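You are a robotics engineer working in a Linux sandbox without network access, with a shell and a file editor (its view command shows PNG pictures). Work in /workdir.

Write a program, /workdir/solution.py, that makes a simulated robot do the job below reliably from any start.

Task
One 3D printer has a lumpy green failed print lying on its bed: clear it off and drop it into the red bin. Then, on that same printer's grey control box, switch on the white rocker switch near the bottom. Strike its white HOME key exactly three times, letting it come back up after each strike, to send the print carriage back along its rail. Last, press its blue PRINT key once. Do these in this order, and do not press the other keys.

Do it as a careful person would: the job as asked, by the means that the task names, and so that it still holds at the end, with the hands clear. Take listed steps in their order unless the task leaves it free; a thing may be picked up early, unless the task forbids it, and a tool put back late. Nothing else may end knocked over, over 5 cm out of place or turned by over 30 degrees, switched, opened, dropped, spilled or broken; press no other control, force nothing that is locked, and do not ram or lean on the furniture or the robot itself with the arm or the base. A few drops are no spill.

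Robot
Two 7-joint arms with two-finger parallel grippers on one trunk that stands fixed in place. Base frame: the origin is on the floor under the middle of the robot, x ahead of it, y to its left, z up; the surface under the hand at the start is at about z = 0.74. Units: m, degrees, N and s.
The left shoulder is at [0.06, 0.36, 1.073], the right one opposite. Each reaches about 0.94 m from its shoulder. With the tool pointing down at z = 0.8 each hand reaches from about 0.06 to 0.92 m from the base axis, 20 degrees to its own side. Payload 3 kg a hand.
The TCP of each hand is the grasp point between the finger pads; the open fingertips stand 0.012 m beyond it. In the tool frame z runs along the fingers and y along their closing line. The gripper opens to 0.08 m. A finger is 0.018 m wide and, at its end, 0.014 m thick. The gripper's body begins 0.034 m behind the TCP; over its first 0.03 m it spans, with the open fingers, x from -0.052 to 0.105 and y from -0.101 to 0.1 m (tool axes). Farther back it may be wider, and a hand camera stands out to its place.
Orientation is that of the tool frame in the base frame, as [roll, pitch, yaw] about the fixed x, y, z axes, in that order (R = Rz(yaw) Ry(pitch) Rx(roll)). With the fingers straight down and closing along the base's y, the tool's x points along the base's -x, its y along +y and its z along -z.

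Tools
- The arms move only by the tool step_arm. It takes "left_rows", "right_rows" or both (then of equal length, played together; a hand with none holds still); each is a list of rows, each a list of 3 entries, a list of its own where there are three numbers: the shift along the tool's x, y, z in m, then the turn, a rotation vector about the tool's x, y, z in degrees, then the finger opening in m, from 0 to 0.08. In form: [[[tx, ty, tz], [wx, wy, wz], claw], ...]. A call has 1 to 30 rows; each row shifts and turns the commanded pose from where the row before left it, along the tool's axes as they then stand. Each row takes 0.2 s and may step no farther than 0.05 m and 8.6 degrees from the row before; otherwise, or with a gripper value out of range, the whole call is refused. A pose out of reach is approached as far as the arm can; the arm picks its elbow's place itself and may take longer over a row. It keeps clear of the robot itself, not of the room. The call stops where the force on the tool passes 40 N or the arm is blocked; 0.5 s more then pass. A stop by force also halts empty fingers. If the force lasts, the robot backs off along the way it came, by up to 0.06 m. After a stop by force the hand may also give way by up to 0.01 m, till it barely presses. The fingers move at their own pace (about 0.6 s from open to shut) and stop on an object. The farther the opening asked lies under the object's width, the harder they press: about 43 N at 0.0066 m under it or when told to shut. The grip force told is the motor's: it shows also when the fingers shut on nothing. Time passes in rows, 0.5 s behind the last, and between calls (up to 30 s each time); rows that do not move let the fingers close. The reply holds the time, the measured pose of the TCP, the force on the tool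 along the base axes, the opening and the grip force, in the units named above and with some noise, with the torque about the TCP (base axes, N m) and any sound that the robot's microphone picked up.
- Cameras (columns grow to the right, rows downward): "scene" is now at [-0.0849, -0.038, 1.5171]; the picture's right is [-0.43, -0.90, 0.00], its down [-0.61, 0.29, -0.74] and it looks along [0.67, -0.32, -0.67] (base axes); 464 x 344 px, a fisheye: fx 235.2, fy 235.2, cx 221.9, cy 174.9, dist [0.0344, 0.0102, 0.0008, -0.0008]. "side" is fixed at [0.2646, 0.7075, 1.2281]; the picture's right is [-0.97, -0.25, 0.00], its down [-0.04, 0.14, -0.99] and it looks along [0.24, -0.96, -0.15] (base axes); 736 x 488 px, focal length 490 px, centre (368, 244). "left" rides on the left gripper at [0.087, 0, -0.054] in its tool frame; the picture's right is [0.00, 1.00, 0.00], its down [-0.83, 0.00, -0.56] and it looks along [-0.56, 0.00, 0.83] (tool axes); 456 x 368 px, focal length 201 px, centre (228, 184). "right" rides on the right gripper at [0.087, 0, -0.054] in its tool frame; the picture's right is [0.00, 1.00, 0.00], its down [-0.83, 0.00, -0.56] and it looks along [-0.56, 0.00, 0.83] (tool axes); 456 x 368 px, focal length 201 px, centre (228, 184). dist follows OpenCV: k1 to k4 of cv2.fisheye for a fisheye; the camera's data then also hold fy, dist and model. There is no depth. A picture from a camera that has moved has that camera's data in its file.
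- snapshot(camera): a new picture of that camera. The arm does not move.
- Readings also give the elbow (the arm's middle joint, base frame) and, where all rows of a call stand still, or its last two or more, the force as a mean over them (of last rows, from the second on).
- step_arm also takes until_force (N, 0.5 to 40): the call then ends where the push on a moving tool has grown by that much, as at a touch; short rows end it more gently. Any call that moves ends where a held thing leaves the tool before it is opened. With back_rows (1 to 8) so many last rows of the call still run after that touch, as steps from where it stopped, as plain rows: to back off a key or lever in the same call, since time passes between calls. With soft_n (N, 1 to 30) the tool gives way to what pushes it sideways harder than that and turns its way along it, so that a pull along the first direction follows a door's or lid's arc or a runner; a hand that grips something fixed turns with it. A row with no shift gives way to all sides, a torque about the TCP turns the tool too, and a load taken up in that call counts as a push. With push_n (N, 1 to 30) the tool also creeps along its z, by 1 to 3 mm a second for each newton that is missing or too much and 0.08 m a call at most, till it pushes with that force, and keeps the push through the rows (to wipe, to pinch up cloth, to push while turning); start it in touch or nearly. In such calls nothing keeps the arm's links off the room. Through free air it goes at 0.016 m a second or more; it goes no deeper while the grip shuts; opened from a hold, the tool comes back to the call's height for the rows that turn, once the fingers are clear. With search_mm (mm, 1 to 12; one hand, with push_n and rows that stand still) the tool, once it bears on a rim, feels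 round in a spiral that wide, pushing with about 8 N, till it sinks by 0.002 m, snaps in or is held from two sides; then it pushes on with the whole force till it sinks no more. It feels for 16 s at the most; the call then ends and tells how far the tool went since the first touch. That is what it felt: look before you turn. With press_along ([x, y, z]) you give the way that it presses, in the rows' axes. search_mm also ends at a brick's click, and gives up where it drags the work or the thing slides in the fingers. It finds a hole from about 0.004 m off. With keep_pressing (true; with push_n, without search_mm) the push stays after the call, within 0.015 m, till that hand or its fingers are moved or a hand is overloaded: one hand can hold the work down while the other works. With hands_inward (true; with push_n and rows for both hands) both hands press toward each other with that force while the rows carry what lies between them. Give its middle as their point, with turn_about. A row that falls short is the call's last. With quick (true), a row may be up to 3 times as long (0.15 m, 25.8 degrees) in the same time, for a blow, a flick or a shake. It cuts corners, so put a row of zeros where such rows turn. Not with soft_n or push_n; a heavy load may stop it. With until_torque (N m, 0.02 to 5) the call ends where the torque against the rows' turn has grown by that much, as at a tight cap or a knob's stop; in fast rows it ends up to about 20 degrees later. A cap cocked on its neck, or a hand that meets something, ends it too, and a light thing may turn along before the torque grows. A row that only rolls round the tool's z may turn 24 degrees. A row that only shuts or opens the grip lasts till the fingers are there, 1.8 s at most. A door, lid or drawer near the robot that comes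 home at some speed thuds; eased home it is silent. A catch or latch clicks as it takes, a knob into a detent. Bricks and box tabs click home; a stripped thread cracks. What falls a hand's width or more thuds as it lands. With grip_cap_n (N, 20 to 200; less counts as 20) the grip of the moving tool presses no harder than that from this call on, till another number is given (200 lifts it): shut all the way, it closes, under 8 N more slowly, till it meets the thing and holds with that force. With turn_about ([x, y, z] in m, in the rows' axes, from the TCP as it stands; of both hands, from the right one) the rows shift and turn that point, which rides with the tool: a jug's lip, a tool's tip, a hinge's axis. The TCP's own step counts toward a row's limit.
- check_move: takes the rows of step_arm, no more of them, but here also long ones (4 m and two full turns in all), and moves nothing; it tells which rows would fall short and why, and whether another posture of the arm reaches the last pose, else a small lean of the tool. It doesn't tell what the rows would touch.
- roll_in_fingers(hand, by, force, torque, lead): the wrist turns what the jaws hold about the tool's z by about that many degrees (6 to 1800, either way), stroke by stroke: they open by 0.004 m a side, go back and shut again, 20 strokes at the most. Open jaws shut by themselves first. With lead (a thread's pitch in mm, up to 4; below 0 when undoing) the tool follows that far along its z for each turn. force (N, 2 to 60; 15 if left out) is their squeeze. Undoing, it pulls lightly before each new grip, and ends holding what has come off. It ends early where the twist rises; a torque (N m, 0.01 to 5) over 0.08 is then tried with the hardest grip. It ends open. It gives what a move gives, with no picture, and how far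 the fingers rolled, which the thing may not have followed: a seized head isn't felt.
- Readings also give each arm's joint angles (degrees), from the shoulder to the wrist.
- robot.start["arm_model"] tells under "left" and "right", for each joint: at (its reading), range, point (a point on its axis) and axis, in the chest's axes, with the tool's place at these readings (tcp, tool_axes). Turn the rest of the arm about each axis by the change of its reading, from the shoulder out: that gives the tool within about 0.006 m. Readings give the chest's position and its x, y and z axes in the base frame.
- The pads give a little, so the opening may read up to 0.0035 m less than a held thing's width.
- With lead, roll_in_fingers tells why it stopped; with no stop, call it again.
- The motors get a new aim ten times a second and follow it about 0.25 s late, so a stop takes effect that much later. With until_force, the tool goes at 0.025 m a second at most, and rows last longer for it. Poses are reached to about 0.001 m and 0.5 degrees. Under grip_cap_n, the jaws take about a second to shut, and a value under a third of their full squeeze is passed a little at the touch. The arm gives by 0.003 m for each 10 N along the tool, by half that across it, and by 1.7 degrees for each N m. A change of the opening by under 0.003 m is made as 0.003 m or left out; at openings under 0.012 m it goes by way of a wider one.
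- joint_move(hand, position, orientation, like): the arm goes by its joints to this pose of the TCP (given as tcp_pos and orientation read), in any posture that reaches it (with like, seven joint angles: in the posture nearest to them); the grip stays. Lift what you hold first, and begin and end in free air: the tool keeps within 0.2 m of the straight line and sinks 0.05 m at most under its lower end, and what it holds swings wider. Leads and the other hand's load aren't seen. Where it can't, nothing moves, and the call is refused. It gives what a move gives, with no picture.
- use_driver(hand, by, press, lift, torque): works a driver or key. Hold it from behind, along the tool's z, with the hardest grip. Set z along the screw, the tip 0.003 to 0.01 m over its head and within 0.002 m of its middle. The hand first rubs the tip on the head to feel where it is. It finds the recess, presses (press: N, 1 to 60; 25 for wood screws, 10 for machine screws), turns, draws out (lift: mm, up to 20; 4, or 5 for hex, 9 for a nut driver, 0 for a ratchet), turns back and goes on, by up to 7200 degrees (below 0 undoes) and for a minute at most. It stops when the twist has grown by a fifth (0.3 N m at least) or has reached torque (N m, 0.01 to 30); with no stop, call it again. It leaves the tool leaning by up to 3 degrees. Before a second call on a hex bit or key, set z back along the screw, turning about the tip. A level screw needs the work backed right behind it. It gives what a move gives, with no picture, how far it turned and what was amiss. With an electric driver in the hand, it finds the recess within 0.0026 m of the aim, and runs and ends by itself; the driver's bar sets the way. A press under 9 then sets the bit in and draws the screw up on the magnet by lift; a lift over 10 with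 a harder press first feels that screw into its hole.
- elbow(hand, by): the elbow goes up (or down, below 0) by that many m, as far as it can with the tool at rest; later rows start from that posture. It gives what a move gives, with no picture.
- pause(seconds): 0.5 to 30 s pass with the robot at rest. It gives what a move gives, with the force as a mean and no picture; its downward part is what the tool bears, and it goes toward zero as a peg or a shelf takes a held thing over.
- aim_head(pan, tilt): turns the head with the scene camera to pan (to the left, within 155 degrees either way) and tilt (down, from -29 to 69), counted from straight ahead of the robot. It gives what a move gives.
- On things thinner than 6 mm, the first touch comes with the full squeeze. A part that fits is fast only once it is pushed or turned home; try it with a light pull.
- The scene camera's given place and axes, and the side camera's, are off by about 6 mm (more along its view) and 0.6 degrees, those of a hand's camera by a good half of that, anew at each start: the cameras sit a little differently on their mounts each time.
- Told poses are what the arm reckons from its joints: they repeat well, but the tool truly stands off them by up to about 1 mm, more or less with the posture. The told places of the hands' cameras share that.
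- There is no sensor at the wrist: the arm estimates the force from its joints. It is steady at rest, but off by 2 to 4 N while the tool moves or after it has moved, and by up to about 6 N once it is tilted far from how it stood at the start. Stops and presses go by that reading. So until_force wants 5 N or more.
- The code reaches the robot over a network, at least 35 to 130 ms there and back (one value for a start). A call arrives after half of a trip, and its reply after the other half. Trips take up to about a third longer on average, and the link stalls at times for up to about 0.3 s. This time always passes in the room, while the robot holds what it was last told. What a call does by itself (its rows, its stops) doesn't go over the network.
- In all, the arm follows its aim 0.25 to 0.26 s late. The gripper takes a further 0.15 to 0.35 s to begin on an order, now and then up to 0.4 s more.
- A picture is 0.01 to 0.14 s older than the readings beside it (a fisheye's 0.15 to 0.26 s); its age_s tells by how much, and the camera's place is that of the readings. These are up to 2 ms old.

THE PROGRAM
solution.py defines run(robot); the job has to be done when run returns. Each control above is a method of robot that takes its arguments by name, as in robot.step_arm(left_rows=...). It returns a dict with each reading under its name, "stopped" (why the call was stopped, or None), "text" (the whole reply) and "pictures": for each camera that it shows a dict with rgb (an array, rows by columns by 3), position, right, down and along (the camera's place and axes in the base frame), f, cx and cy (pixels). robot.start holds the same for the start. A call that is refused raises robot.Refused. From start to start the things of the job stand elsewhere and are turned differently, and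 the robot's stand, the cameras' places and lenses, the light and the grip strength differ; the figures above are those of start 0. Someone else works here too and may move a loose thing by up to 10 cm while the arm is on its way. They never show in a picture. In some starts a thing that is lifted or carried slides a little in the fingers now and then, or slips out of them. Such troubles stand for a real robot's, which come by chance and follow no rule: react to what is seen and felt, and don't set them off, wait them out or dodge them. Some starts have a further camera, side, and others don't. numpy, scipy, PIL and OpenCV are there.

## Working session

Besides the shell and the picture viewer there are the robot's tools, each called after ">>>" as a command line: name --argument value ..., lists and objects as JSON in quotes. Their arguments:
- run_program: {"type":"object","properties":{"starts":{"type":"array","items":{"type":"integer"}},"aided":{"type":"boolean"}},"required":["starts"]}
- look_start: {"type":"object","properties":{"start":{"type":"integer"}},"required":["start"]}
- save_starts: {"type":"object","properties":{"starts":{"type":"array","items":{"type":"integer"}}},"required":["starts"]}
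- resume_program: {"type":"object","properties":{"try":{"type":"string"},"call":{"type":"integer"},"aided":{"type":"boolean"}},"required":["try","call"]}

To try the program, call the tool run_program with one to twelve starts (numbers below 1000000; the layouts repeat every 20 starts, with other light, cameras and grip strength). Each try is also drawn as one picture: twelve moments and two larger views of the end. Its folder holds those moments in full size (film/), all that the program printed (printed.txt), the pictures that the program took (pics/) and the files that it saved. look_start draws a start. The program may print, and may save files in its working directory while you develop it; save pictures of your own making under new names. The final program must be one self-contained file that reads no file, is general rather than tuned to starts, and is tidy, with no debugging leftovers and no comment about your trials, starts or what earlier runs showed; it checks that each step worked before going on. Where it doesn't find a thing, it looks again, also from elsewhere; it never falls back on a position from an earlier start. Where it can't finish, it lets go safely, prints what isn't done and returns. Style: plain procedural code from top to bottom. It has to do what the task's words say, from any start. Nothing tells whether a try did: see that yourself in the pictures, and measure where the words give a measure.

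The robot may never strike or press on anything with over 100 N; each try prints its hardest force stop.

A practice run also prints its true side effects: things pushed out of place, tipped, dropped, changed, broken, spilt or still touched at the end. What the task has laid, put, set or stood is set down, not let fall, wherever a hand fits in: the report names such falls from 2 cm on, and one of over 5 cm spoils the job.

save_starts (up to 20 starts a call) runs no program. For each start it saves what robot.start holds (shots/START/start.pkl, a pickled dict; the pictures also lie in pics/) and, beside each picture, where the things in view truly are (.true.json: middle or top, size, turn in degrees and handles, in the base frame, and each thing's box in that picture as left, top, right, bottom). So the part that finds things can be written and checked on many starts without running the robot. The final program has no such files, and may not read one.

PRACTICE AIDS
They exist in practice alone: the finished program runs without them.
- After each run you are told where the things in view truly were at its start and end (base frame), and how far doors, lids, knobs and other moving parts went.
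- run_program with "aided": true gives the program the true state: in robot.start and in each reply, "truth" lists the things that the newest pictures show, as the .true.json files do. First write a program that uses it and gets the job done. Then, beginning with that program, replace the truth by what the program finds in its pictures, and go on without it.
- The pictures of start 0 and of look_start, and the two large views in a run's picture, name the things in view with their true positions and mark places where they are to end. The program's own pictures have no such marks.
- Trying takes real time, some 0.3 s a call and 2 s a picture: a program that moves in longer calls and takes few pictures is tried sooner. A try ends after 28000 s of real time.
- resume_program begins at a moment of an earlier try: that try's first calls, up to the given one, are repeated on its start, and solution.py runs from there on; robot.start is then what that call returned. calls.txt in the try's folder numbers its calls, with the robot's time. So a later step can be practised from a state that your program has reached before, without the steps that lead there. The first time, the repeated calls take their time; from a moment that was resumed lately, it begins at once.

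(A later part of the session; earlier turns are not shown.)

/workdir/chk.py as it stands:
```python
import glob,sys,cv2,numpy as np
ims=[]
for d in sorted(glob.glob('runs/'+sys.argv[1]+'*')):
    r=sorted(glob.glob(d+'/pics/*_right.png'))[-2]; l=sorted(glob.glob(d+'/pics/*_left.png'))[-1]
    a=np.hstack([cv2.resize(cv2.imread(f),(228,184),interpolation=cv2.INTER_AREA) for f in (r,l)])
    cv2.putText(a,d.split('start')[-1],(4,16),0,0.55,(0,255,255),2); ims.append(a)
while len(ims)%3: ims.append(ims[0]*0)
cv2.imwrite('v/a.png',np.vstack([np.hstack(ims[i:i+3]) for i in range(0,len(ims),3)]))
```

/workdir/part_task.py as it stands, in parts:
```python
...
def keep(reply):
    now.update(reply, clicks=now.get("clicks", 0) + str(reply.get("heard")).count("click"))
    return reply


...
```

```bash
cd /workdir && cat part_vision.py part_task.py > solution.py && cmp solution.py v/final_a.py && echo same && wc -l solution.py && cat part_task.py
```

```text
same
797 solution.py


# ---------------------------------------------------------------- moving

def pointing_down(yaw=0.0, lean=0.0):
    """The tool's axes with the fingers down, leaning away from the camera's side."""
    return Rotation.from_euler("yz", [-lean, yaw], degrees=True).as_matrix() @ np.diag([-1.0, 1.0, -1.0])


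def pointing_ahead(yaw):
    """The tool's axes with the fingers ahead and a little down, and the camera on top."""
    level = np.array([[0.0, 0.0, 1.0], [0.0, -1.0, 0.0], [1.0, 0.0, 0.0]])
    return Rotation.from_euler("yz", [10, yaw], degrees=True).as_matrix() @ level


def pose(hand):
    turn = Rotation.from_euler("xyz", now[hand + "_orientation"], degrees=True).as_matrix()
    return np.array(now[hand + "_tcp_pos"]), turn


def keep(reply):
    now.update(reply, clicks=now.get("clicks", 0) + str(reply.get("heard")).count("click"))
    return reply


def look(robot, hand):
    return make_view(robot.snapshot(camera=hand)["pictures"][hand], mount[hand])


def move(robot, hand, goal, turn, opening, step=0.03, **limits):
    """Go straight to a pose; tells whether the hand got there without being stopped."""
    start, first_turn = pose(hand)
    swing = Rotation.from_matrix(first_turn.T @ turn).as_rotvec()
    count = int(max(np.linalg.norm(goal - start) / step, np.degrees(np.linalg.norm(swing)) / 6)) + 1
    rows, place, axes = [], start, first_turn
    for share in np.arange(1, count + 1) / count:
        shift = np.round(axes.T @ (start + share * (goal - start) - place), 4)
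        wanted = first_turn @ Rotation.from_rotvec(share * swing).as_matrix()
        twist = np.round(Rotation.from_matrix(axes.T @ wanted).as_rotvec(degrees=True), 1)
        place, axes = place + axes @ shift, axes @ Rotation.from_rotvec(twist, degrees=True).as_matrix()
        rows.append([shift.tolist(), twist.tolist(), opening])
    for index in range(0, count, 30):
        if keep(robot.step_arm(**{hand + "_rows": rows[index:index + 30]}, **limits))["stopped"]:
            return False
    return np.linalg.norm(pose(hand)[0] - goal) < 0.008


def travel(robot, hand, goal, turn, opening, step=0.03):
    """A move through free air, which has to arrive."""
    goal = np.array(goal, float)
    if not move(robot, hand, goal, turn, opening, step) and (
            now["stopped"] or not move(robot, hand, goal, turn, opening, step / 2)):
        raise GiveUp(f"the {hand} hand did not get to {goal.round(3)} ({now['stopped'] or 'out of reach'})")


def set_fingers(robot, hand, opening):
    keep(robot.step_arm(**{hand + "_rows": [[[0, 0, 0], [0, 0, 0], opening]] * 5}))


def holding():
    return 0.008 < now["right_width"] < 0.055 and now["right_grasp_force"] > 5


def depth_over(bed, point):
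    """How far a point lies behind the bed's front edge."""
    return (point - bed["centre"]) @ heading(bed["yaw"])[0] + bed["half"][0]


def in_front(bed, point, height, most=0.07):
    """This place at another height, drawn back from the printer's frame if need be."""
    place = point - max(depth_over(bed, point) - most, 0) * heading(bed["yaw"])[0]
    return np.r_[place[:2], height]


def drawn_out(place, turn, height):
    """Where the tool's axis through this place reaches that height."""
    return place + turn[:, 2] * (height - place[2]) / turn[2, 2]


def rise(robot, bed, opening):
    """Draw the right hand out along its fingers until it is above the bed, then back from the printer's frame."""
    place, turn = pose("right")
    if place[2] < bed["centre"][2] + 0.075:
        place = drawn_out(place, turn, bed["centre"][2] + 0.085)
        move(robot, "right", place, turn, opening, 0.01)
    travel(robot, "right", in_front(bed, place, place[2] + 0.01), turn, OPEN, 0.02)


# ---------------------------------------------------------------- the failed print

def survey(robot):
    """Find the green print, the bed under it, the red bin and what lies in that."""
    views = []
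    for x, y in LOOKOUTS:
        travel(robot, "right", [x, y, LOOKOUT_HEIGHT], pointing_down(), OPEN)
        views = views[-1:] + [look(robot, "right")]
        lumps = triangulate(views, green_blobs, 0.02, 0.07, 0.008) if len(views) == 2 else []
        lumps = [lump for lump in lumps if 0.03 < lump[2] - TABLE_HEIGHT < 0.3 and lump[0] < 0.95]
        reds = [on_plane(view, middle(o), (TABLE_HEIGHT + 0.04) * UP) for view in views for o in red_blobs(view)[:1]]
        if not lumps or not reds:
            continue
        lump = min(lumps, key=lambda point: np.hypot(point[0], point[1]))
        red = nearest(reds, lump)
        near = []
        for place in (lump + [-0.13, 0, 0.28], [min(red[0], lump[0] - 0.09), red[1], lump[2] + 0.25]):
            travel(robot, "right", place, pointing_down(), OPEN)
            near.append(look(robot, "right"))
        lump = nearest(triangulate(views + near[:1], green_blobs, 0.02, 0.07, 0.006), lump, 0.04)
        bed = None if lump is None else find_bed(near, lump)
        tray = bed and find_bin(views + near, bed)
        if tray:
            return lump, bed, tray, find_clutter(near[1], tray, bed, 225)
        views = []
    raise GiveUp("I cannot find the green print on a bed, with a red bin near it")


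def nearest(places, point, within=np.inf):
    places = [place for place in places if np.linalg.norm(place - point) < within]
    return min(places, key=lambda place: np.linalg.norm(place - point), default=None)


def print_seen(view, lump):
    """Where one view shows the print, given the height at which it lies."""
    outlines = green_blobs(view)
    large = [o for o in outlines if cv2.contourArea(o) > 0.4 * cv2.contourArea(outlines[0])]
    return nearest([on_plane(view, middle(o), lump) for o in large], lump, 0.25)


def print_stayed(view, lump):
    """Whether the line of sight to the print still runs through the place where it lay."""
    return any(np.linalg.norm(on_plane(view, middle(o), lump, view["axes"][2]) - lump) < 0.007
               for o in green_blobs(view)[:3])


def plan_grip(lump, bed, tray, blocked):
    """The tool's place and axes for taking the print; whenever the way was blocked, the hand is turned another way."""
    if lump[2] > bed["centre"][2] - 0.02:
        depth = depth_over(bed, lump)
        yaws = [-28, -5, -45, 25, 45] if depth > 0.165 else [0, -28, 25, -45, 45]
        short = np.interp(depth, [0.16, 0.18], [0, 0.004]) * heading(bed["yaw"])[0]
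        lean = np.interp(depth, [0.12, 0.15], [15, 26])
        return lump + 0.0095 * UP - short, pointing_down(bed["yaw"] + yaws[blocked % 5], lean)
    obstacles = np.vstack([rim_points(bed, 0.02), rim_points(tray)])
    room, yaw = max((body_room(lump[None], yaw, obstacles, bed)[0], yaw) for yaw in range(-100, 61, 5))
    if room < 0 or outside(bed, lump) < 0:
        raise GiveUp("the print lies where my hand does not fit")
    return lump + 0.0095 * UP, pointing_down(yaw)


def take_print(robot, lump, bed, tray):
    """Follow the print with the hand camera until it lies between the fingers, and grip it."""
    level, blocked = lump[2], 0
    for _ in range(10):
        grip, turn = plan_grip(lump, bed, tray, blocked)
        hover = drawn_out(grip, turn, bed["centre"][2] + 0.085)
        aside = heading(bed["yaw"])[1] * (0.07 if (bed["centre"] - lump) @ heading(bed["yaw"])[1] > 0 else -0.07)
        views = []
        for place, most in ((hover + aside + 0.01 * UP, 0.08), (hover, 0.10)):
            travel(robot, "right", in_front(bed, place, place[2], most), turn, OPEN, 0.025)
            views.append(look(robot, "right"))
        found = triangulate(views, green_blobs, 0.02, 0.07, 0.003)
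        exact = nearest([point for point in found if abs(point[2] - level) < 0.011], lump)
        settled = exact is not None and np.linalg.norm(exact - lump) < 0.012
        lump = print_seen(views[1], np.r_[lump[:2], level]) if exact is None else exact
        if lump is None:
            return False
        if not settled:
            continue
        grip, turn = plan_grip(lump, bed, tray, blocked)
        for back in (0.06, 0.025, 0.0):
            step = 0.004 if back else 0.002
            arrived = move(robot, "right", grip - back * turn[:, 2], turn, OPEN, step, until_force=7)
            if not arrived and np.linalg.norm(pose("right")[0] - grip) < 0.006:
                arrived = move(robot, "right", pose("right")[0] - 0.002 * turn[:, 2], turn, OPEN)
            if not print_stayed(look(robot, "right"), lump):
                break
            if not arrived:
                blocked += 1
                break
        else:
            set_fingers(robot, "right", SHUT)
            if holding():
                return True
            set_fingers(robot, "right", OPEN)
        rise(robot, bed, OPEN)
    return False


def carry(robot, goal, turn, step=0.016):
    """Move with the print in the fingers; tells whether it is still there."""
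    if not move(robot, "right", goal, turn, SHUT, step):
        keep(robot.pause(seconds=0.5))
        if holding() and not move(robot, "right", goal, turn, SHUT, 0.005, until_force=10) and holding():
            raise GiveUp("the way to the bin is blocked")
    return holding()


def drop_print(robot, bed, tray, clutter):
    """Carry the print low over the bed to a free part of the bin and let go of it down in there."""
    place, turn = pose("right")
    height = bed["centre"][2] + 0.042
    lifted = drawn_out(place, turn, height)
    plan = plan_drop(tray, bed, clutter)
    if not carry(robot, lifted, turn, 0.008):
        return
    if place[2] > bed["centre"][2]:
        level, inner = heading(bed["yaw"])[:2], bed["half"] - 0.02
        edge = bed["centre"] + np.clip(level @ (plan["spot"] - bed["centre"]), -inner, inner) @ level
        if depth_over(bed, lifted) > 0.115 and not carry(robot, in_front(bed, lifted, height, 0.09), turn):
            return
        if not carry(robot, in_front(bed, edge, height), pointing_down(max(plan["yaw"], -45))):
            return
    for _ in range(8):
        turn = pointing_down(plan["yaw"])
        if not carry(robot, np.r_[plan["spot"][:2], height], turn):
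            return
        view = look(robot, "right")
        seen = find_bin([view], bed, tray)
        if seen is None:
            height = min(height + 0.05, bed["centre"][2] + 0.25)
            continue
        moved = np.abs(outside(tray, corners(seen))).max() > 0.01
        tray.update(seen)
        clutter = np.vstack([clutter[:0] if moved else clutter, find_clutter(view, tray, bed, 190)])
        best = plan_drop(tray, bed, clutter)
        room = drop_room(plan["spot"][None], plan["yaw"], tray, bed, clutter, plan["low"])[0]
        if best["room"] < 0:
            raise GiveUp("there is no room for my fingers in the bin")
        if moved or room < min(0.009, best["room"] - 0.002):
            plan = best
            continue
        arrived = move(robot, "right", plan["spot"], turn, SHUT, 0.005, until_force=8)
        if not holding():
            return
        if arrived or pose("right")[0][2] < tray["centre"][2] + 0.006:
            if not arrived:
                move(robot, "right", pose("right")[0] + 0.004 * UP, turn, SHUT)
            set_fingers(robot, "right", round(now["right_width"] + 0.02, 3))
            return
        if not carry(robot, np.r_[pose("right")[0][:2], height], turn, 0.008):
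            return
    raise GiveUp("I find no clear way down into the bin")


def find_print_again(robot, bed, tray):
    """Look into the bin, under the bed's edge and over the bed until two views agree on where the print is."""
    views = []
    places = [(tray, 0, 0, -30, 0.16), (tray, -0.03, -0.09, 0, 0.2), (tray, -0.07, 0.08, -45, 0.12),
              (bed, -0.18, 0, 0, 0.28), (tray, -0.1, -0.03, 0, 0.12), (tray, 0.02, 0.1, -80, 0.16),
              (bed, -0.24, -0.15, 0, 0.28), (bed, -0.28, 0.1, 0, 0.36)]
    for box, x, y, yaw, height in places:
        goal = in_front(bed, box["centre"] + [x, y, 0], bed["centre"][2] + height, 0.05)
        travel(robot, "right", goal, pointing_down(yaw), OPEN)
        view = look(robot, "right")
        for other in views[::-1]:
            for lump in triangulate([other, view], green_blobs, 0.012, 0.07, 0.006):
                if outside(bed, lump) < 0.35 and -0.02 < lump[2] - TABLE_HEIGHT < 0.3:
                    tray.update(find_bin([view], bed, tray) or {})
                    return lump
        views.append(view)
    raise GiveUp("I have lost sight of the print")


def clear_bed(robot):
    """Get the print into the bin and draw the right hand back; gives the bed that it lay on."""
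    travel(robot, "left", LEFT_REST, pointing_down(), OPEN)
    lump, bed, tray, clutter = survey(robot)
    for _ in range(8):
        if take_print(robot, lump, bed, tray):
            drop_print(robot, bed, tray, clutter)
        rise(robot, bed, round(float(np.clip(now["right_width"], 0.03, OPEN)), 3))
        lump = find_print_again(robot, bed, tray)
        if outside(tray, lump) < 0 and lump[2] < tray["centre"][2] - 0.01:
            travel(robot, "right", in_front(bed, RIGHT_REST, RIGHT_REST[2], -0.05), pointing_down(), OPEN)
            return bed
        print("The print is not in the bin yet; taking it again.")
    raise GiveUp("I cannot keep hold of the print")


# ---------------------------------------------------------------- the control box

def face(robot, point, yaw, back, left=0.0, up=0.0):
    """Put the left hand before a point of the panel and look."""
    travel(robot, "left", point + np.array([-back, left, up]) @ heading(yaw), pointing_ahead(yaw), SHUT)
    return look(robot, "left")


def find_print_key(robot, bed):
    """Turn the left hand to face the printer, and find the blue key labelled PRINT that is next to its bed."""
    yaw = bed["yaw"]
    corner = np.r_[corners(bed)[3, :2], bed["centre"][2] + 0.335]
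    first = corner + np.array([-0.04, 0.21, 0]) @ heading(yaw)
    angles = Rotation.from_matrix(pointing_ahead(yaw)).as_euler("xyz", degrees=True)
    keep(robot.joint_move(hand="left", position=first.tolist(), orientation=angles.tolist(), like=CAMERA_ON_TOP))
    views = []
    for back, left, up in ((0.04, 0.21, 0), (-0.02, 0.11, -0.04), (0.04, 0.04, 0), (0.07, 0.17, 0.06),
                           (0.02, 0.28, -0.06), (0.04, 0.12, -0.12), (0.04, -0.05, 0.04)):
        views = views[-1:] + [face(robot, corner, yaw, back, left, up)]
        keys = triangulate(views, blue_blobs, 0.01, 0.028) if len(views) == 2 else []
        for key in sorted(keys, key=lambda point: outside(bed, point)):
            if outside(bed, key) < 0.25 and max(label_match(view, key, yaw, "PRINT") for view in views) > 0.55:
                return key
    raise GiveUp("I cannot find this printer's blue PRINT key")


def measure(robot, point, yaw, finder, name):
    """The exact place of a control, from two close views; the hand ends straight before it."""
    for left, back, up in ((0.06, 0.09, 0.0), (0.035, 0.11, 0.03), (0.08, 0.12, 0.01)):
        views = [face(robot, point, yaw, back, left, up), face(robot, point, yaw, back - 0.02, 0, up)]
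        place = nearest(triangulate(views, finder, 0.008, 0.035, 0.003), point, 0.025)
        if place is not None:
            return place
    raise GiveUp(f"I cannot make out the {name} from close up")


def measure_white(robot, point, yaw, name):
    return measure(robot, point, yaw, lambda view: white_blobs(view, point, yaw, 0.02, 0.02), name)


def find_home_key(robot, print_key, yaw):
    """The white key that is labelled HOME."""
    for back, up in ((0.14, -0.04), (0.10, -0.07), (0.10, -0.14), (0.10, 0.0)):
        view = face(robot, print_key, yaw, back, 0.01, up)
        keys = [on_plane(view, middle(outline), print_key, heading(yaw)[0])
                for outline in white_blobs(view, print_key, yaw, 0.06, 0.19)]
        matches = [label_match(view, key, yaw, "HOME") for key in keys]
        if keys and max(matches) > 0.62:
            return keys[int(np.argmax(matches))]
    raise GiveUp("I cannot find a white key labelled HOME")


def find_rocker(robot, key, yaw):
    """The lowest white patch under this key that is taller than a key."""
    foot = np.r_[key[:2], TABLE_HEIGHT]
    for back, up in ((0.11, 0.17), (0.09, 0.15), (0.13, 0.21)):
        views = [face(robot, foot, yaw, back, left, up) for left in (0.06, 0.0)]
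        found = triangulate(views, lambda view: tall_blobs(view, foot, yaw), 0.01, 0.04)
        places = [point for point in found if abs((point - foot) @ heading(yaw)[0]) < 0.015]
        if places:
            return min(places, key=lambda place: place[2])
    raise GiveUp("I cannot find the white rocker switch")


def press(robot, point, yaw):
    """Push slowly with one corner of a fingertip, so that nothing bounces, and back off; gives the clicks heard."""
    turn, inward = pointing_ahead(yaw - 10), heading(yaw)[0]
    start = point - turn @ FINGERTIP_CORNER - 0.010 * inward
    travel(robot, "left", start - 0.012 * inward, turn, SHUT, 0.015)
    before = now["clicks"]
    move(robot, "left", start, turn, SHUT, 0.002, until_force=6)
    if now["clicks"] == before:
        rows = [[(turn.T @ inward * step).round(4).tolist(), [0, 0, 0], SHUT] for step in [0.0007] * 29 + [-0.01]]
        keep(robot.step_arm(left_rows=rows, until_force=6, back_rows=1))
    move(robot, "left", start - 0.012 * inward, turn, SHUT, 0.008)
    return now["clicks"] - before


def switch_on(robot, rocker, yaw):
    """Press the rocker's raised lower end until it clicks over or the display lights up."""
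    for deeper, down in ((0, 0.009), (0.003, 0.012), (0.003, 0.005), (0.007, 0.009), (0.003, 0.015), (0.003, 0.002)):
        clicks = press(robot, rocker + deeper * heading(yaw)[0] - down * UP, yaw)
        if display_lit(face(robot, rocker, yaw, 0.09, 0, 0.02), rocker, yaw) or clicks:
            return
    raise GiveUp("the rocker switch does not go over")


def strike(robot, key, yaw, name):
    """One stroke of a key, which is tried again only where it gave no click."""
    for deeper in (0, 0.004, 0.008):
        clicks = press(robot, key + deeper * heading(yaw)[0], yaw)
        if clicks:
            return clicks
    raise GiveUp(f"the {name} does not click")


def wait_for_carriage(robot):
    """A stroke of HOME sets the carriage going; wait until nothing in the picture moves any more."""
    keep(robot.pause(seconds=5.0))
    before = look(robot, "left")["rgb"]
    for _ in range(8):
        keep(robot.pause(seconds=1.5))
        after = look(robot, "left")["rgb"]
        if np.mean(np.abs(after - before).max(2) > 30) < 0.001:
            return
        before = after


def let_go(robot):
    """Set down what the right hand holds and draw both hands back from what they touch."""
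    place, turn = pose("right")
    if holding():
        move(robot, "right", np.r_[place[:2], TABLE_HEIGHT], turn, SHUT, 0.005, until_force=6)
        set_fingers(robot, "right", round(now["right_width"] + 0.02, 3))
    for hand in ("right", "left"):
        place, turn = pose(hand)
        if place[2] < LOOKOUT_HEIGHT - 0.05:
            move(robot, hand, place - 0.1 * turn[:, 2], turn, round(min(abs(now[hand + "_width"]), OPEN), 3), 0.01)


def run(robot):
    to_do = ["put the green print into the red bin", "switch the printer on", "strike HOME three times", "press PRINT"]
    keep(robot.start)
    for hand in ("left", "right"):
        mount[hand] = calibrate(robot.start["pictures"][hand], *pose(hand), now[hand + "_width"])
    try:
        bed = clear_bed(robot)
        print("Done:", to_do.pop(0))

        yaw = bed["yaw"]
        print_key = measure(robot, find_print_key(robot, bed), yaw, blue_blobs, "PRINT key")
        home_key = measure_white(robot, find_home_key(robot, print_key, yaw), yaw, "HOME key")
        rocker = measure_white(robot, find_rocker(robot, home_key, yaw), yaw, "rocker switch")
        switch_on(robot, rocker, yaw)
        print("Done:", to_do.pop(0))

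        face(robot, home_key, yaw, 0.07)
        strokes_made = 0
        while strokes_made < 3:
            strokes_made += strike(robot, home_key, yaw, "HOME key")
            wait_for_carriage(robot)
        if strokes_made > 3:
            raise GiveUp(f"the HOME key clicked {strokes_made} times")
        print("Done:", to_do.pop(0))

        face(robot, print_key, yaw, 0.05)
        clicks = strike(robot, print_key, yaw, "PRINT key")
        face(robot, print_key, yaw, 0.22)
        if clicks > 1:
            raise GiveUp(f"the PRINT key clicked {clicks} times")
        print("Done:", to_do.pop(0))
    except (GiveUp, robot.Refused) as reason:
        print(f"Stopped, because {reason}. Not done: {'; '.join(to_do)}.")
        try:
            let_go(robot)
        except robot.Refused as refusal:
            print("I could not draw back:", refusal)
```

```bash
cd /workdir && cat part_vision.py; cat exp1.py; ls runs | tail -40
```

```text
"""Put the green failed print into the red bin, switch its printer on, strike HOME three times and press PRINT."""
import itertools

import cv2
import numpy as np
from scipy.ndimage import map_coordinates
from scipy.optimize import least_squares
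from scipy.spatial.transform import Rotation

UP = np.array([0.0, 0.0, 1.0])
TABLE_HEIGHT = 0.74
OPEN, SHUT = 0.08, 0.0
LOOKOUT_HEIGHT = 1.31
LOOKOUTS = [(0.42, -0.24), (0.42, -0.02), (0.36, -0.18), (0.45, 0.04), (0.34, -0.05), (0.45, -0.3), (0.4, -0.5),
            (0.33, -0.25), (0.42, -0.02)]
LEFT_REST = np.array([0.42, 0.36, 1.33])
RIGHT_REST = np.array([0.42, -0.32, 1.15])
CAMERA_ON_TOP = [14, -5, 11, 135, -135, 40, -30]
FINGERTIP_CORNER = np.array([0.009, -0.012, 0.012])

now = {}
mount = {}


class GiveUp(Exception):
    """The job cannot be carried on."""


# ---------------------------------------------------------------- cameras

def make_view(picture, offset):
    """A hand camera's picture, with the camera's place corrected by an offset along its own axes."""
    axes = np.array([picture["right"], picture["down"], picture["along"]], float)
    return {"rgb": cv2.GaussianBlur(np.asarray(picture["rgb"], np.float32), (0, 0), 0.8),
            "eye": np.array(picture["position"]) + offset @ axes, "axes": axes,
            "f": picture["f"], "centre": np.array([picture["cx"], picture["cy"]]) - 0.5}


def project(view, points):
    local = (np.asarray(points) - view["eye"]) @ view["axes"].T
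    return view["centre"] + view["f"] * local[..., :2] / np.maximum(local[..., 2:], 1e-3)


def rays(view, pixels):
    flat = (np.asarray(pixels, float) - view["centre"]) / view["f"]
    return flat @ view["axes"][:2] + view["axes"][2]


def on_plane(view, pixels, point, normal=UP):
    """Where the rays through these pixels meet a plane."""
    along = rays(view, pixels)
    return view["eye"] + along * ((point - view["eye"]) @ normal / (along @ normal))[..., None]


def sample(view, image, points):
    """The values of a one-channel image at these points of the room; NaN outside the picture."""
    pixels = project(view, points)
    return map_coordinates(image, [pixels[..., 1], pixels[..., 0]], order=1, cval=np.nan)


def calibrate(picture, tcp, turn, opening):
    """How far the camera sits from its told place, from the edges between the white fingers and their dark pads."""
    view = make_view(picture, np.zeros(3))
    grey = view["rgb"].mean(2)
    run = np.linspace(0, 0.014, 8)[:, None]
    edge = np.vstack([[0.009, 0.009, 0.010] - run * [0, 0, 1], [0.007, 0.008, -0.006] - run * [1, 0, 0]])
    edge[:, 1] += opening / 2
    edge = np.vstack([edge, edge * [1, -1, 1]])
    outward = np.sign(edge[:, 1:2]) * [0, 0.0008, 0]
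    best = np.zeros(3)
    for step, count in ((0.001, 12), (0.00025, 5)):
        line = np.arange(-count, count + 1) * step
        shifts = best + np.stack(np.meshgrid(line, line, line), -1).reshape(-1, 1, 3)
        white, dark = (sample(view, grey, tcp + (edge + side + shifts) @ turn.T) for side in (outward, -outward))
        contrast = np.nan_to_num((white - dark) / (white + dark + 10)).reshape(-1, 4, 8).mean(2)
        score = np.sqrt(np.maximum(contrast, 0)).mean(1)
        best = shifts[score.argmax(), 0]
    return -view["axes"] @ turn @ best if score.max() > 0.3 else np.zeros(3)


# ---------------------------------------------------------------- finding things

def blobs(mask, least):
    """The outlines of a mask's patches, largest first."""
    mask = cv2.morphologyEx(mask.astype(np.uint8), cv2.MORPH_CLOSE, np.ones((3, 3), np.uint8))
    outlines = cv2.findContours(mask, cv2.RETR_EXTERNAL, cv2.CHAIN_APPROX_NONE)[0]
    return sorted((o[:, 0] for o in outlines if cv2.contourArea(o) >= least), key=cv2.contourArea, reverse=True)


def middle(outline):
    moments = cv2.moments(outline)
    return np.array([moments["m10"], moments["m01"]]) / moments["m00"]


def at_border(view, pixels):
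    rows, columns = view["rgb"].shape[:2]
    return ((pixels < 2) | (pixels > [columns - 3, rows - 3])).any(-1)


def green_blobs(view):
    red, green, blue = cv2.split(view["rgb"])
    return blobs((green - np.maximum(red, blue)) / (green + 20) > 0.09, 15)


def redness(view):
    red, green, blue = cv2.split(view["rgb"])
    return (red - green - 2 * np.abs(green - blue)) / (red + 20)


def red_blobs(view):
    return blobs(cv2.GaussianBlur(redness(view), (0, 0), 0.8) > 0.18, 400)


def blue_blobs(view):
    """Round patches that are bluer than what lies around them."""
    red, _, blue = cv2.split(view["rgb"])
    blueness = (blue - red) / (blue + red + 20)
    around = cv2.medianBlur(np.uint8(127 + 127 * blueness), 91) / 127 - 1
    found = []
    for outline in blobs((blueness > 0.03) & (blueness - around > 0.14), 20):
        sides = np.array(cv2.minAreaRect(outline)[1])
        if sides.min() > 0.5 * sides.max() and 0.62 < cv2.contourArea(outline) / sides.prod() < 0.92:
            found.append(outline)
    return found


def triangulate(views, finder, smallest, largest, slack=0.004):
    """The places of things of this size that the finder shows in all the views."""
    places = []
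    seen = [[o for o in finder(view) if not at_border(view, o).any()][:8] for view in views]
    for outlines in itertools.product(*seen):
        along = [rays(view, middle(o)) for view, o in zip(views, outlines)]
        across = [np.eye(3) - np.outer(a, a) / (a @ a) for a in along]
        point = np.linalg.lstsq(sum(across), sum(m @ v["eye"] for m, v in zip(across, views)), rcond=None)[0]
        miss = max(np.linalg.norm(m @ (point - v["eye"])) for m, v in zip(across, views))
        sizes = [2 * np.sqrt(cv2.contourArea(o) / np.pi) * ((point - v["eye"]) @ v["axes"][2]) / v["f"]
                 for v, o in zip(views, outlines)]
        if miss < slack and smallest < min(sizes) and max(sizes) < largest:
            places.append(point)
    return places


def heading(yaw):
    """Rows: the level direction at this yaw, the direction to its left, and up."""
    return Rotation.from_euler("z", yaw, degrees=True).as_matrix().T


def corners(box, grow=0.0):
    """The corners of a level rectangle, given by its centre, yaw and half sides."""
    signs = np.array([[-1, -1], [1, -1], [1, 1], [-1, 1]])
    return box["centre"] + signs * (box["half"] + grow) @ heading(box["yaw"])[:2]


def outside(box, points):
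    """How far points lie outside a level rectangle, seen from above; below zero inside."""
    over = np.abs((points - box["centre"]) @ heading(box["yaw"])[:2].T) - box["half"]
    return np.linalg.norm(np.maximum(over, 0), axis=-1) + np.minimum(over.max(-1), 0)


def rectangle(points, height):
    """The smallest level rectangle round these points, with its yaw within 45 degrees of straight ahead."""
    centre, sides, yaw = cv2.minAreaRect(np.float32(points[:, :2] * 1000))
    quarters = round(yaw / 90)
    return {"centre": np.array([centre[0] / 1000, centre[1] / 1000, height]), "yaw": yaw - 90 * quarters,
            "half": np.roll(sides, quarters) / 2000}


def find_bed(views, lump):
    """The sheet of even colour that the print lies on, with its rim."""
    height = lump[2] - 0.006
    line = np.arange(-0.36, 0.361, 0.002)
    ground = np.stack(np.meshgrid(lump[0] + line, lump[1] + line, [height]), -1)[:, :, 0]
    round_print = np.linalg.norm(ground - lump, axis=-1) < 0.06
    uneven = np.full(round_print.shape, np.nan)
    for view in views:
        shade = np.dstack([sample(view, np.log(channel + 15), ground) for channel in cv2.split(view["rgb"])])
        shade = cv2.GaussianBlur(np.float32(shade), (0, 0), 1.0)
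        slope = np.hypot(*np.gradient(shade, axis=(0, 1))).max(2)
        tint = shade[..., 0] - shade[..., 2]
        if np.isfinite(tint[round_print]).all():
            uneven = np.fmax(uneven, np.maximum(slope / 0.035, np.abs(tint - np.median(tint[round_print])) / 0.2))
    even = cv2.morphologyEx(np.uint8(uneven < 1), cv2.MORPH_OPEN, np.ones((9, 9), np.uint8))
    patches = cv2.connectedComponents(even, connectivity=4)[1]
    near = patches[round_print & (patches > 0)]
    if not near.size:
        return None
    sheet = ground[patches == np.bincount(near).argmax()]
    bed = rectangle(sheet, height)
    filled = len(sheet) * 0.002 ** 2 / (2 * bed["half"] + 0.002).prod()
    bed["half"] += 0.016
    return bed if filled > 0.75 and 0.1 < bed["half"].min() and bed["half"].max() < 0.2 else None


def find_bin(views, bed, known=None):
    """A box fitted to the red outline in the views. A known box keeps its size and is only found anew."""
    seen = []
    for view in views:
        for outline in red_blobs(view)[:1]:
            hull, cover = cv2.convexHull(outline), np.float32(project(view, corners(bed, 0.022)))
            free = [cv2.pointPolygonTest(hull, p, True) < 2 and cv2.pointPolygonTest(cover, p, False) < 0
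                    for p in outline.astype(float)]
            edge = outline[np.array(free) & ~at_border(view, outline)]
            if len(edge) > 60:
                seen.append((view, outline, edge[::len(edge) // 60]))
    if len(seen) < (1 if known else 2):
        return None

    def as_box(numbers):
        x, y, yaw, length, width, height = np.r_[numbers, first[len(numbers):]]
        return {"centre": np.array([x, y, height]), "yaw": 500 * yaw, "half": np.array([length, width])}

    def misfit(numbers):
        top = corners(as_box(numbers))
        solid = np.vstack([top, top * [1, 1, 0] + TABLE_HEIGHT * UP])
        gaps = []
        for view, _, edge in seen:
            pixels = project(view, solid)
            hull = pixels[cv2.convexHull(np.float32(pixels), returnPoints=False)[:, 0]]
            normals = (np.roll(hull, -1, 0) - hull)[:, ::-1] * [1, -1]
            normals /= np.linalg.norm(normals, axis=1, keepdims=True) + 1e-9
            gaps.append(((edge[:, None] - hull) * normals).sum(2).max(1) + 0.5)
        return np.concatenate(gaps)

    view, outline, _ = max(seen, key=lambda s: len(s[1]) * (1 - 5 * at_border(s[0], s[1]).mean()))
    rim = known["centre"][2] if known else TABLE_HEIGHT + 0.05
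    rough = rectangle(on_plane(view, outline, rim * UP), rim)
    starts = [rough] if not known else [known] + [dict(rough, yaw=rough["yaw"] + turn) for turn in (0, 90)]
    fits = []
    for start in starts:
        first = np.r_[start["centre"][:2], start["yaw"] / 500, (known or rough)["half"], rim]
        numbers = first[:3] if known else first
        for scale in (5.0, 1.0):
            fit = least_squares(misfit, numbers, loss="cauchy", f_scale=scale, x_scale=0.01, max_nfev=40)
            numbers = fit.x
        fits.append((np.mean(np.abs(fit.fun) < 2.5), as_box(numbers)))
    share, box = max(fits, key=lambda f: f[0])
    return box if share > 0.6 and 0.04 < box["half"].min() and box["half"].max() < 0.25 else None


def find_clutter(view, tray, bed, lowest_row):
    """Points of the bin's floor that are rough or not red, as far as the view shows it above this row."""
    lines = [np.arange(-half, half, 0.002) for half in tray["half"]]
    floor = tray["centre"] + np.stack(np.meshgrid(*lines, [0]), -1)[:, :, 0] @ heading(tray["yaw"])
    floor[..., 2] = TABLE_HEIGHT + 0.012
    pixels = project(view, floor)
    shown = (outside(bed, on_plane(view, pixels, bed["centre"])) > 0.02) & ~at_border(view, pixels)
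    shown &= (outside(tray, on_plane(view, pixels, tray["centre"])) < -0.008) & (pixels[..., 1] < lowest_row)
    red, green = (np.nan_to_num(sample(view, view["rgb"][..., k], floor)) for k in (0, 1))
    shade = np.float32(np.log(red + 15))
    rough = cv2.cornerMinEigenVal(shade - cv2.GaussianBlur(shade, (0, 0), 2.5), 7) > 0.028 ** 2
    lumpy = (cv2.erode(np.uint8(rough), np.ones((5, 5), np.uint8)) > 0) | (red - green < 0.2 * (red + green + 8))
    lumpy = cv2.morphologyEx(np.uint8(lumpy & shown & (outside(tray, floor) < -0.012)), cv2.MORPH_OPEN,
                             np.ones((5, 5), np.uint8))
    return floor[::4, ::4][lumpy[::4, ::4] > 0]


def panel_points(origin, yaw, left, right, above, below, step=0.001):
    """A grid on the upright panel round a point of it, laid out as one sees it from the front."""
    aside, rise = np.meshgrid(np.arange(left, -right, -step), np.arange(above, -below, -step))
    return origin + aside[..., None] * heading(yaw)[1] + rise[..., None] * UP


def white_blobs(view, origin, yaw, above, below):
    """The outlines of bright, key-sized patches on the panel's upright line through a point, from the top down."""
    points = panel_points(origin, yaw, 0.05, 0.025, above + 0.025, below + 0.025)
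    grey = np.nan_to_num(sample(view, view["rgb"].mean(2), points))
    bright = np.uint8(grey > 1.15 * cv2.medianBlur(np.uint8(grey), 41) + 3)
    found = []
    for outline in blobs(cv2.morphologyEx(bright, cv2.MORPH_OPEN, np.ones((5, 5), np.uint8)), 50):
        _, _, width, height = cv2.boundingRect(outline)
        column, row = middle(outline)
        if 9 <= width <= 26 and 7 <= height <= 42 and abs(column - 50) < 14 and 25 < row < len(points) - 25:
            found.append(np.float32(project(view, points[outline[:, 1], outline[:, 0]])))
    return sorted(found, key=lambda outline: middle(outline)[1])


def tall_blobs(view, foot, yaw):
    """The bright patches on the panel's lower part that are taller than a key."""
    return [outline for outline in white_blobs(view, foot, yaw, 0.24, -0.05)
            if np.ptp(on_plane(view, outline, foot, heading(yaw)[0])[:, 2]) > 0.021]


def display_lit(view, rocker, yaw):
    """Whether glowing letters on a dark ground show above the rocker."""
    points = panel_points(rocker, yaw, 0.06, 0.02, 0.11, -0.03)
    red = np.float32(np.nan_to_num(sample(view, view["rgb"][..., 0], points)))
    ground = cv2.erode(red, np.ones((15, 1), np.uint8))
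    thin = red - cv2.morphologyEx(red, cv2.MORPH_OPEN, np.ones((7, 7), np.uint8))
    return np.count_nonzero((thin > 60) & (red > 2 * ground + 40)) > 100


def strokes(image):
    return cv2.GaussianBlur(image, (0, 0), 1.2) - cv2.GaussianBlur(image, (0, 0), 5.0, sigmaY=1.2)


def label_match(view, key, yaw, word):
    """How well the label to the left of a key matches this word, 1 at best."""
    points = panel_points(key + 0.006 * heading(yaw)[0], yaw, 0.068, -0.014, 0.014, 0.014, 0.0005)
    label = strokes(np.float32(-np.nan_to_num(sample(view, view["rgb"].mean(2), points))))
    letters = []
    for letter in word:
        sheet = cv2.putText(np.zeros((80, 80), np.uint8), letter, (10, 60), cv2.FONT_HERSHEY_SIMPLEX, 2, 255, 8)
        left, _, width, _ = cv2.boundingRect(sheet)
        letters.append(sheet[12:66, left - 3:left + width + 3])
    model = np.float32(np.hstack(letters))
    shapes = (np.pad(cv2.resize(model, (width, width // 4), interpolation=cv2.INTER_AREA), 3)
              for width in range(60, 92, 2))
    return max(cv2.matchTemplate(label, strokes(shape), cv2.TM_CCOEFF_NORMED).max() for shape in shapes)


# ---------------------------------------------------------------- room for the hand

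def rim_points(box, bulge=0.0):
    """Points round a level rectangle; the bulge allows for tabs and clips away from its corners."""
    points = []
    for first, second in zip(corners(box), np.roll(corners(box), -1, 0)):
        length = np.linalg.norm(second - first)
        along = (second - first) / length
        for run in np.arange(0, length, 0.02):
            out = bulge * np.clip(min(run, length - run) / 0.06 - 1, 0, 1)
            points.append(first + run * along + out * np.cross(along, UP))
    return np.array(points)


def room_round(spots, yaw, half, obstacles):
    """The distance to the nearest obstacle from a level rectangle, for each of these centres."""
    level = heading(yaw)[:2].T
    ahead, aside = (np.abs(o - s[:, None]) - h for o, s, h in zip((obstacles @ level).T, (spots @ level).T, half))
    gap = np.hypot(np.maximum(ahead, 0), np.maximum(aside, 0)) + np.minimum(np.maximum(ahead, aside), 0)
    return gap.min(1, initial=1.0)


def body_room(spots, yaw, obstacles, bed):
    """The room round the body of an upright hand at these spots, which must stay short of the printer's frame."""
    body = {"centre": -0.0265 * heading(yaw)[0], "yaw": yaw, "half": np.array([0.0785, 0.101])}
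    inward = heading(bed["yaw"])[0]
    to_frame = (bed["centre"] + 0.025 * inward - spots) @ inward - (corners(body) @ inward).max()
    return np.minimum(room_round(spots + body["centre"], yaw, body["half"], obstacles), to_frame)


def drop_room(spots, yaw, tray, bed, clutter, low):
    """The least room round the fingers at these spots in the bin and, if it goes below the bed, round the hand."""
    fingers = {"centre": np.zeros(3), "yaw": yaw, "half": np.array([0.016, 0.046])}
    edge = rim_points(bed, 0.02)
    return np.min([-outside(tray, corners(fingers) + spots[:, None]).max(1) - 0.003, outside(bed, spots),
                   room_round(spots, yaw, fingers["half"], edge), room_round(spots, yaw, fingers["half"], clutter),
                   body_room(spots, yaw, edge if low else edge[:0], bed)], 0)


def plan_drop(tray, bed, clutter):
    """The spot, hand yaw and room for letting go as low in the bin as the hand's body allows."""
    lines = [np.arange(0.025 - half, half - 0.024, 0.004) for half in tray["half"]]
    spots = tray["centre"] + np.stack(np.meshgrid(*lines, [0]), -1).reshape(-1, 3) @ heading(tray["yaw"])
    yaws = np.arange(-100, 41, 5)
    for low in (True, False):
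        room = np.array([drop_room(spots, yaw, tray, bed, clutter, low) for yaw in yaws])
        row, column = np.unravel_index((room - 2e-5 * np.abs(yaws)[:, None]).argmax(), room.shape)
        if room[row, column] > 0.006:
            break
    height = (tray if low else bed)["centre"][2] - 0.022
    return {"spot": np.r_[spots[column, :2], height], "yaw": yaws[row], "low": low, "room": room[row, column]}

def run(robot):
    keep(robot.start)
    p0,t0=pose("left"); print(p0, now["left_orientation"], now["left_joint angles"])
    yaw=-0.6
    turn, inward = pointing_ahead(yaw - 10), heading(yaw)[0]
    s="";D=[]
    for i in range(150):
        if i: move(robot,"left",p0-0.012*inward,turn,SHUT,0.008); move(robot,"left",p0+0.003*inward,turn,SHUT,0.003)
        f0=now["left_contact_force"]; q0=pose("left")[0]; o0=now["left_orientation"]
        rows = [[(turn.T @ inward * step).round(4).tolist(), [0, 0, 0], SHUT] for step in [0.0007] * 29 + [-0.01]]
        b=now["clicks"]; keep(robot.step_arm(left_rows=rows, until_force=6, back_rows=1)); c=now["clicks"]-b
        d=(pose("left")[0]-p0)*1000
        s+=str(c);D.append(d)
        if c!=1 or i<2: print(i,c,d.round(1),f0,now["left_contact_force"],o0,now["left_orientation"],[l for l in now["text"].split("\n") if "touch" in l],now["stopped"])
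    print(s); print(np.percentile(D,[0,5,50,95,100],axis=0).T.round(1))
021_start48
021_start49
021_start51
021_start53
022_start0
022_start1
022_start11
022_start14
022_start2
022_start4
023_start0
023_start11
023_start3
023_start4
023_start5
024_start1002
024_start10919
024_start11003
024_start12101
024_start2104
024_start3210
024_start4312
024_start5414
024_start6515
024_start7616
024_start8717
024_start9818
025_start108104
025_start20500
025_start219317
025_start31705
025_start320519
025_start42906
025_start431712
025_start53107
025_start64308
025_start75509
025_start86711
025_start97913
026_start431712
```

```bash
cd /workdir && python3 chk.py 025 >/dev/null 2>&1; ls -la v/a.png; ls runs/025_start431712; sed -n 50,100p runs/025_start431712/calls.txt | cut -c1-260; cat runs/025_start431712/printed.txt
```

```text
-rw-r--r-- 1 agent agent 1720275 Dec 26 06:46 v/a.png
calls.txt
film
film.png
pics
printed.txt
solution.py
50 63.5 s snapshot
51 64.7 s step_arm
52 64.8 s snapshot
53 66.0 s step_arm
54 66.1 s snapshot
55 67.3 s step_arm
56 67.5 s snapshot
57 69.7 s step_arm
58 72.3 s step_arm
59 77.0 s step_arm
60 78.0 s step_arm
61 79.2 s step_arm
62 79.3 s snapshot
63 81.4 s step_arm
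64 81.5 s snapshot
65 82.7 s step_arm
66 84.7 s step_arm
67 89.9 s step_arm
68 90.9 s step_arm
69 96.5 s pause
70 96.6 s snapshot
71 98.7 s pause
72 98.8 s snapshot
73 99.7 s step_arm
74 101.8 s step_arm
75 107.1 s step_arm
76 108.1 s step_arm
77 113.7 s pause
78 113.8 s snapshot
79 115.9 s pause
80 116.0 s snapshot
81 116.8 s step_arm
82 118.8 s step_arm
83 124.2 s step_arm
84 125.2 s step_arm
85 130.8 s pause
86 130.9 s snapshot
87 133.1 s pause
88 133.2 s snapshot
89 135.8 s step_arm
90 138.4 s step_arm
Done: put the green print into the red bin
Done: switch the printer on
Stopped, because the HOME key clicked 4 times. Not done: strike HOME three times; press PRINT.
```

View /workdir/v/a.png

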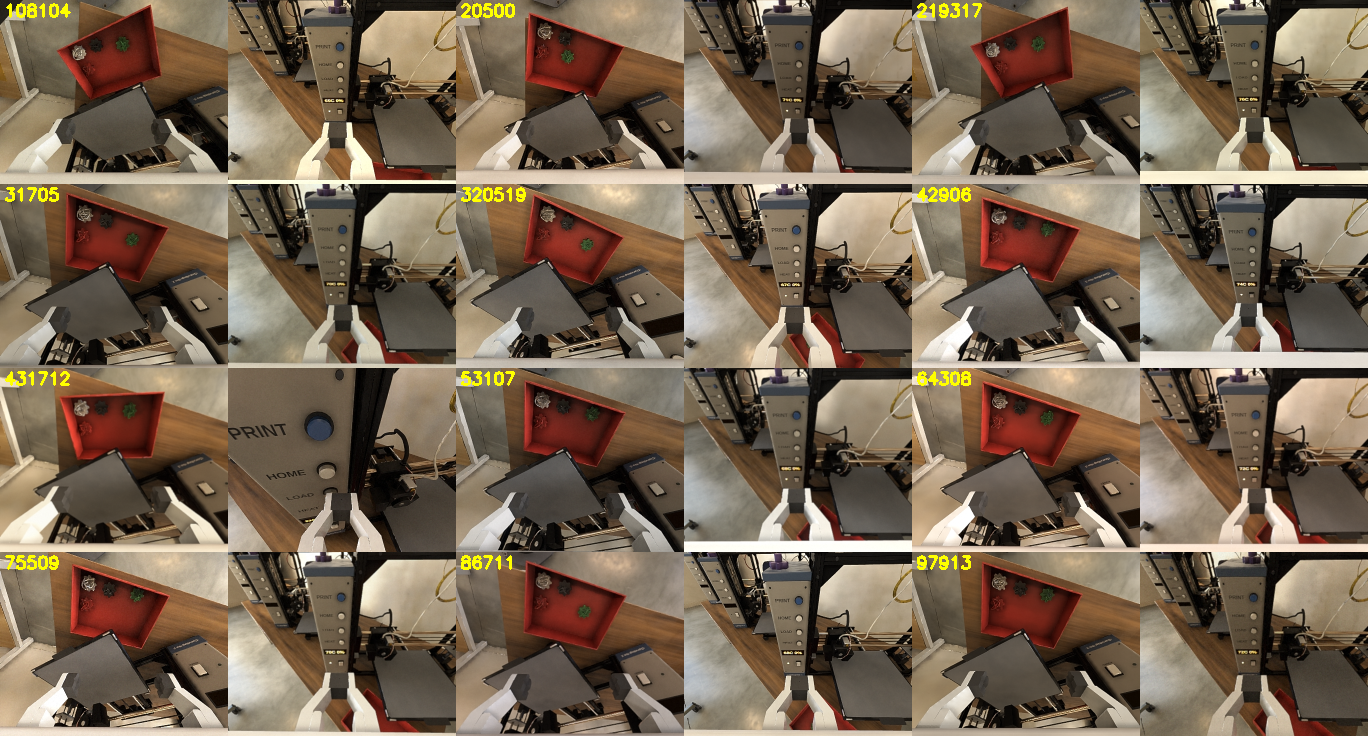

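```bash
cd /workdir && cat > exp2.py <<'EOF'

def run(robot):
    keep(robot.start)
    print(robot.start.get("heard"))
    print(robot.start["text"][:1500])
    r=robot.pause(seconds=1.0)
    print(r.get("heard"))
    print(r["text"][:800])
EOF
cat part_vision.py part_task.py exp2.py > solution.py
```

```text
(no output)
```

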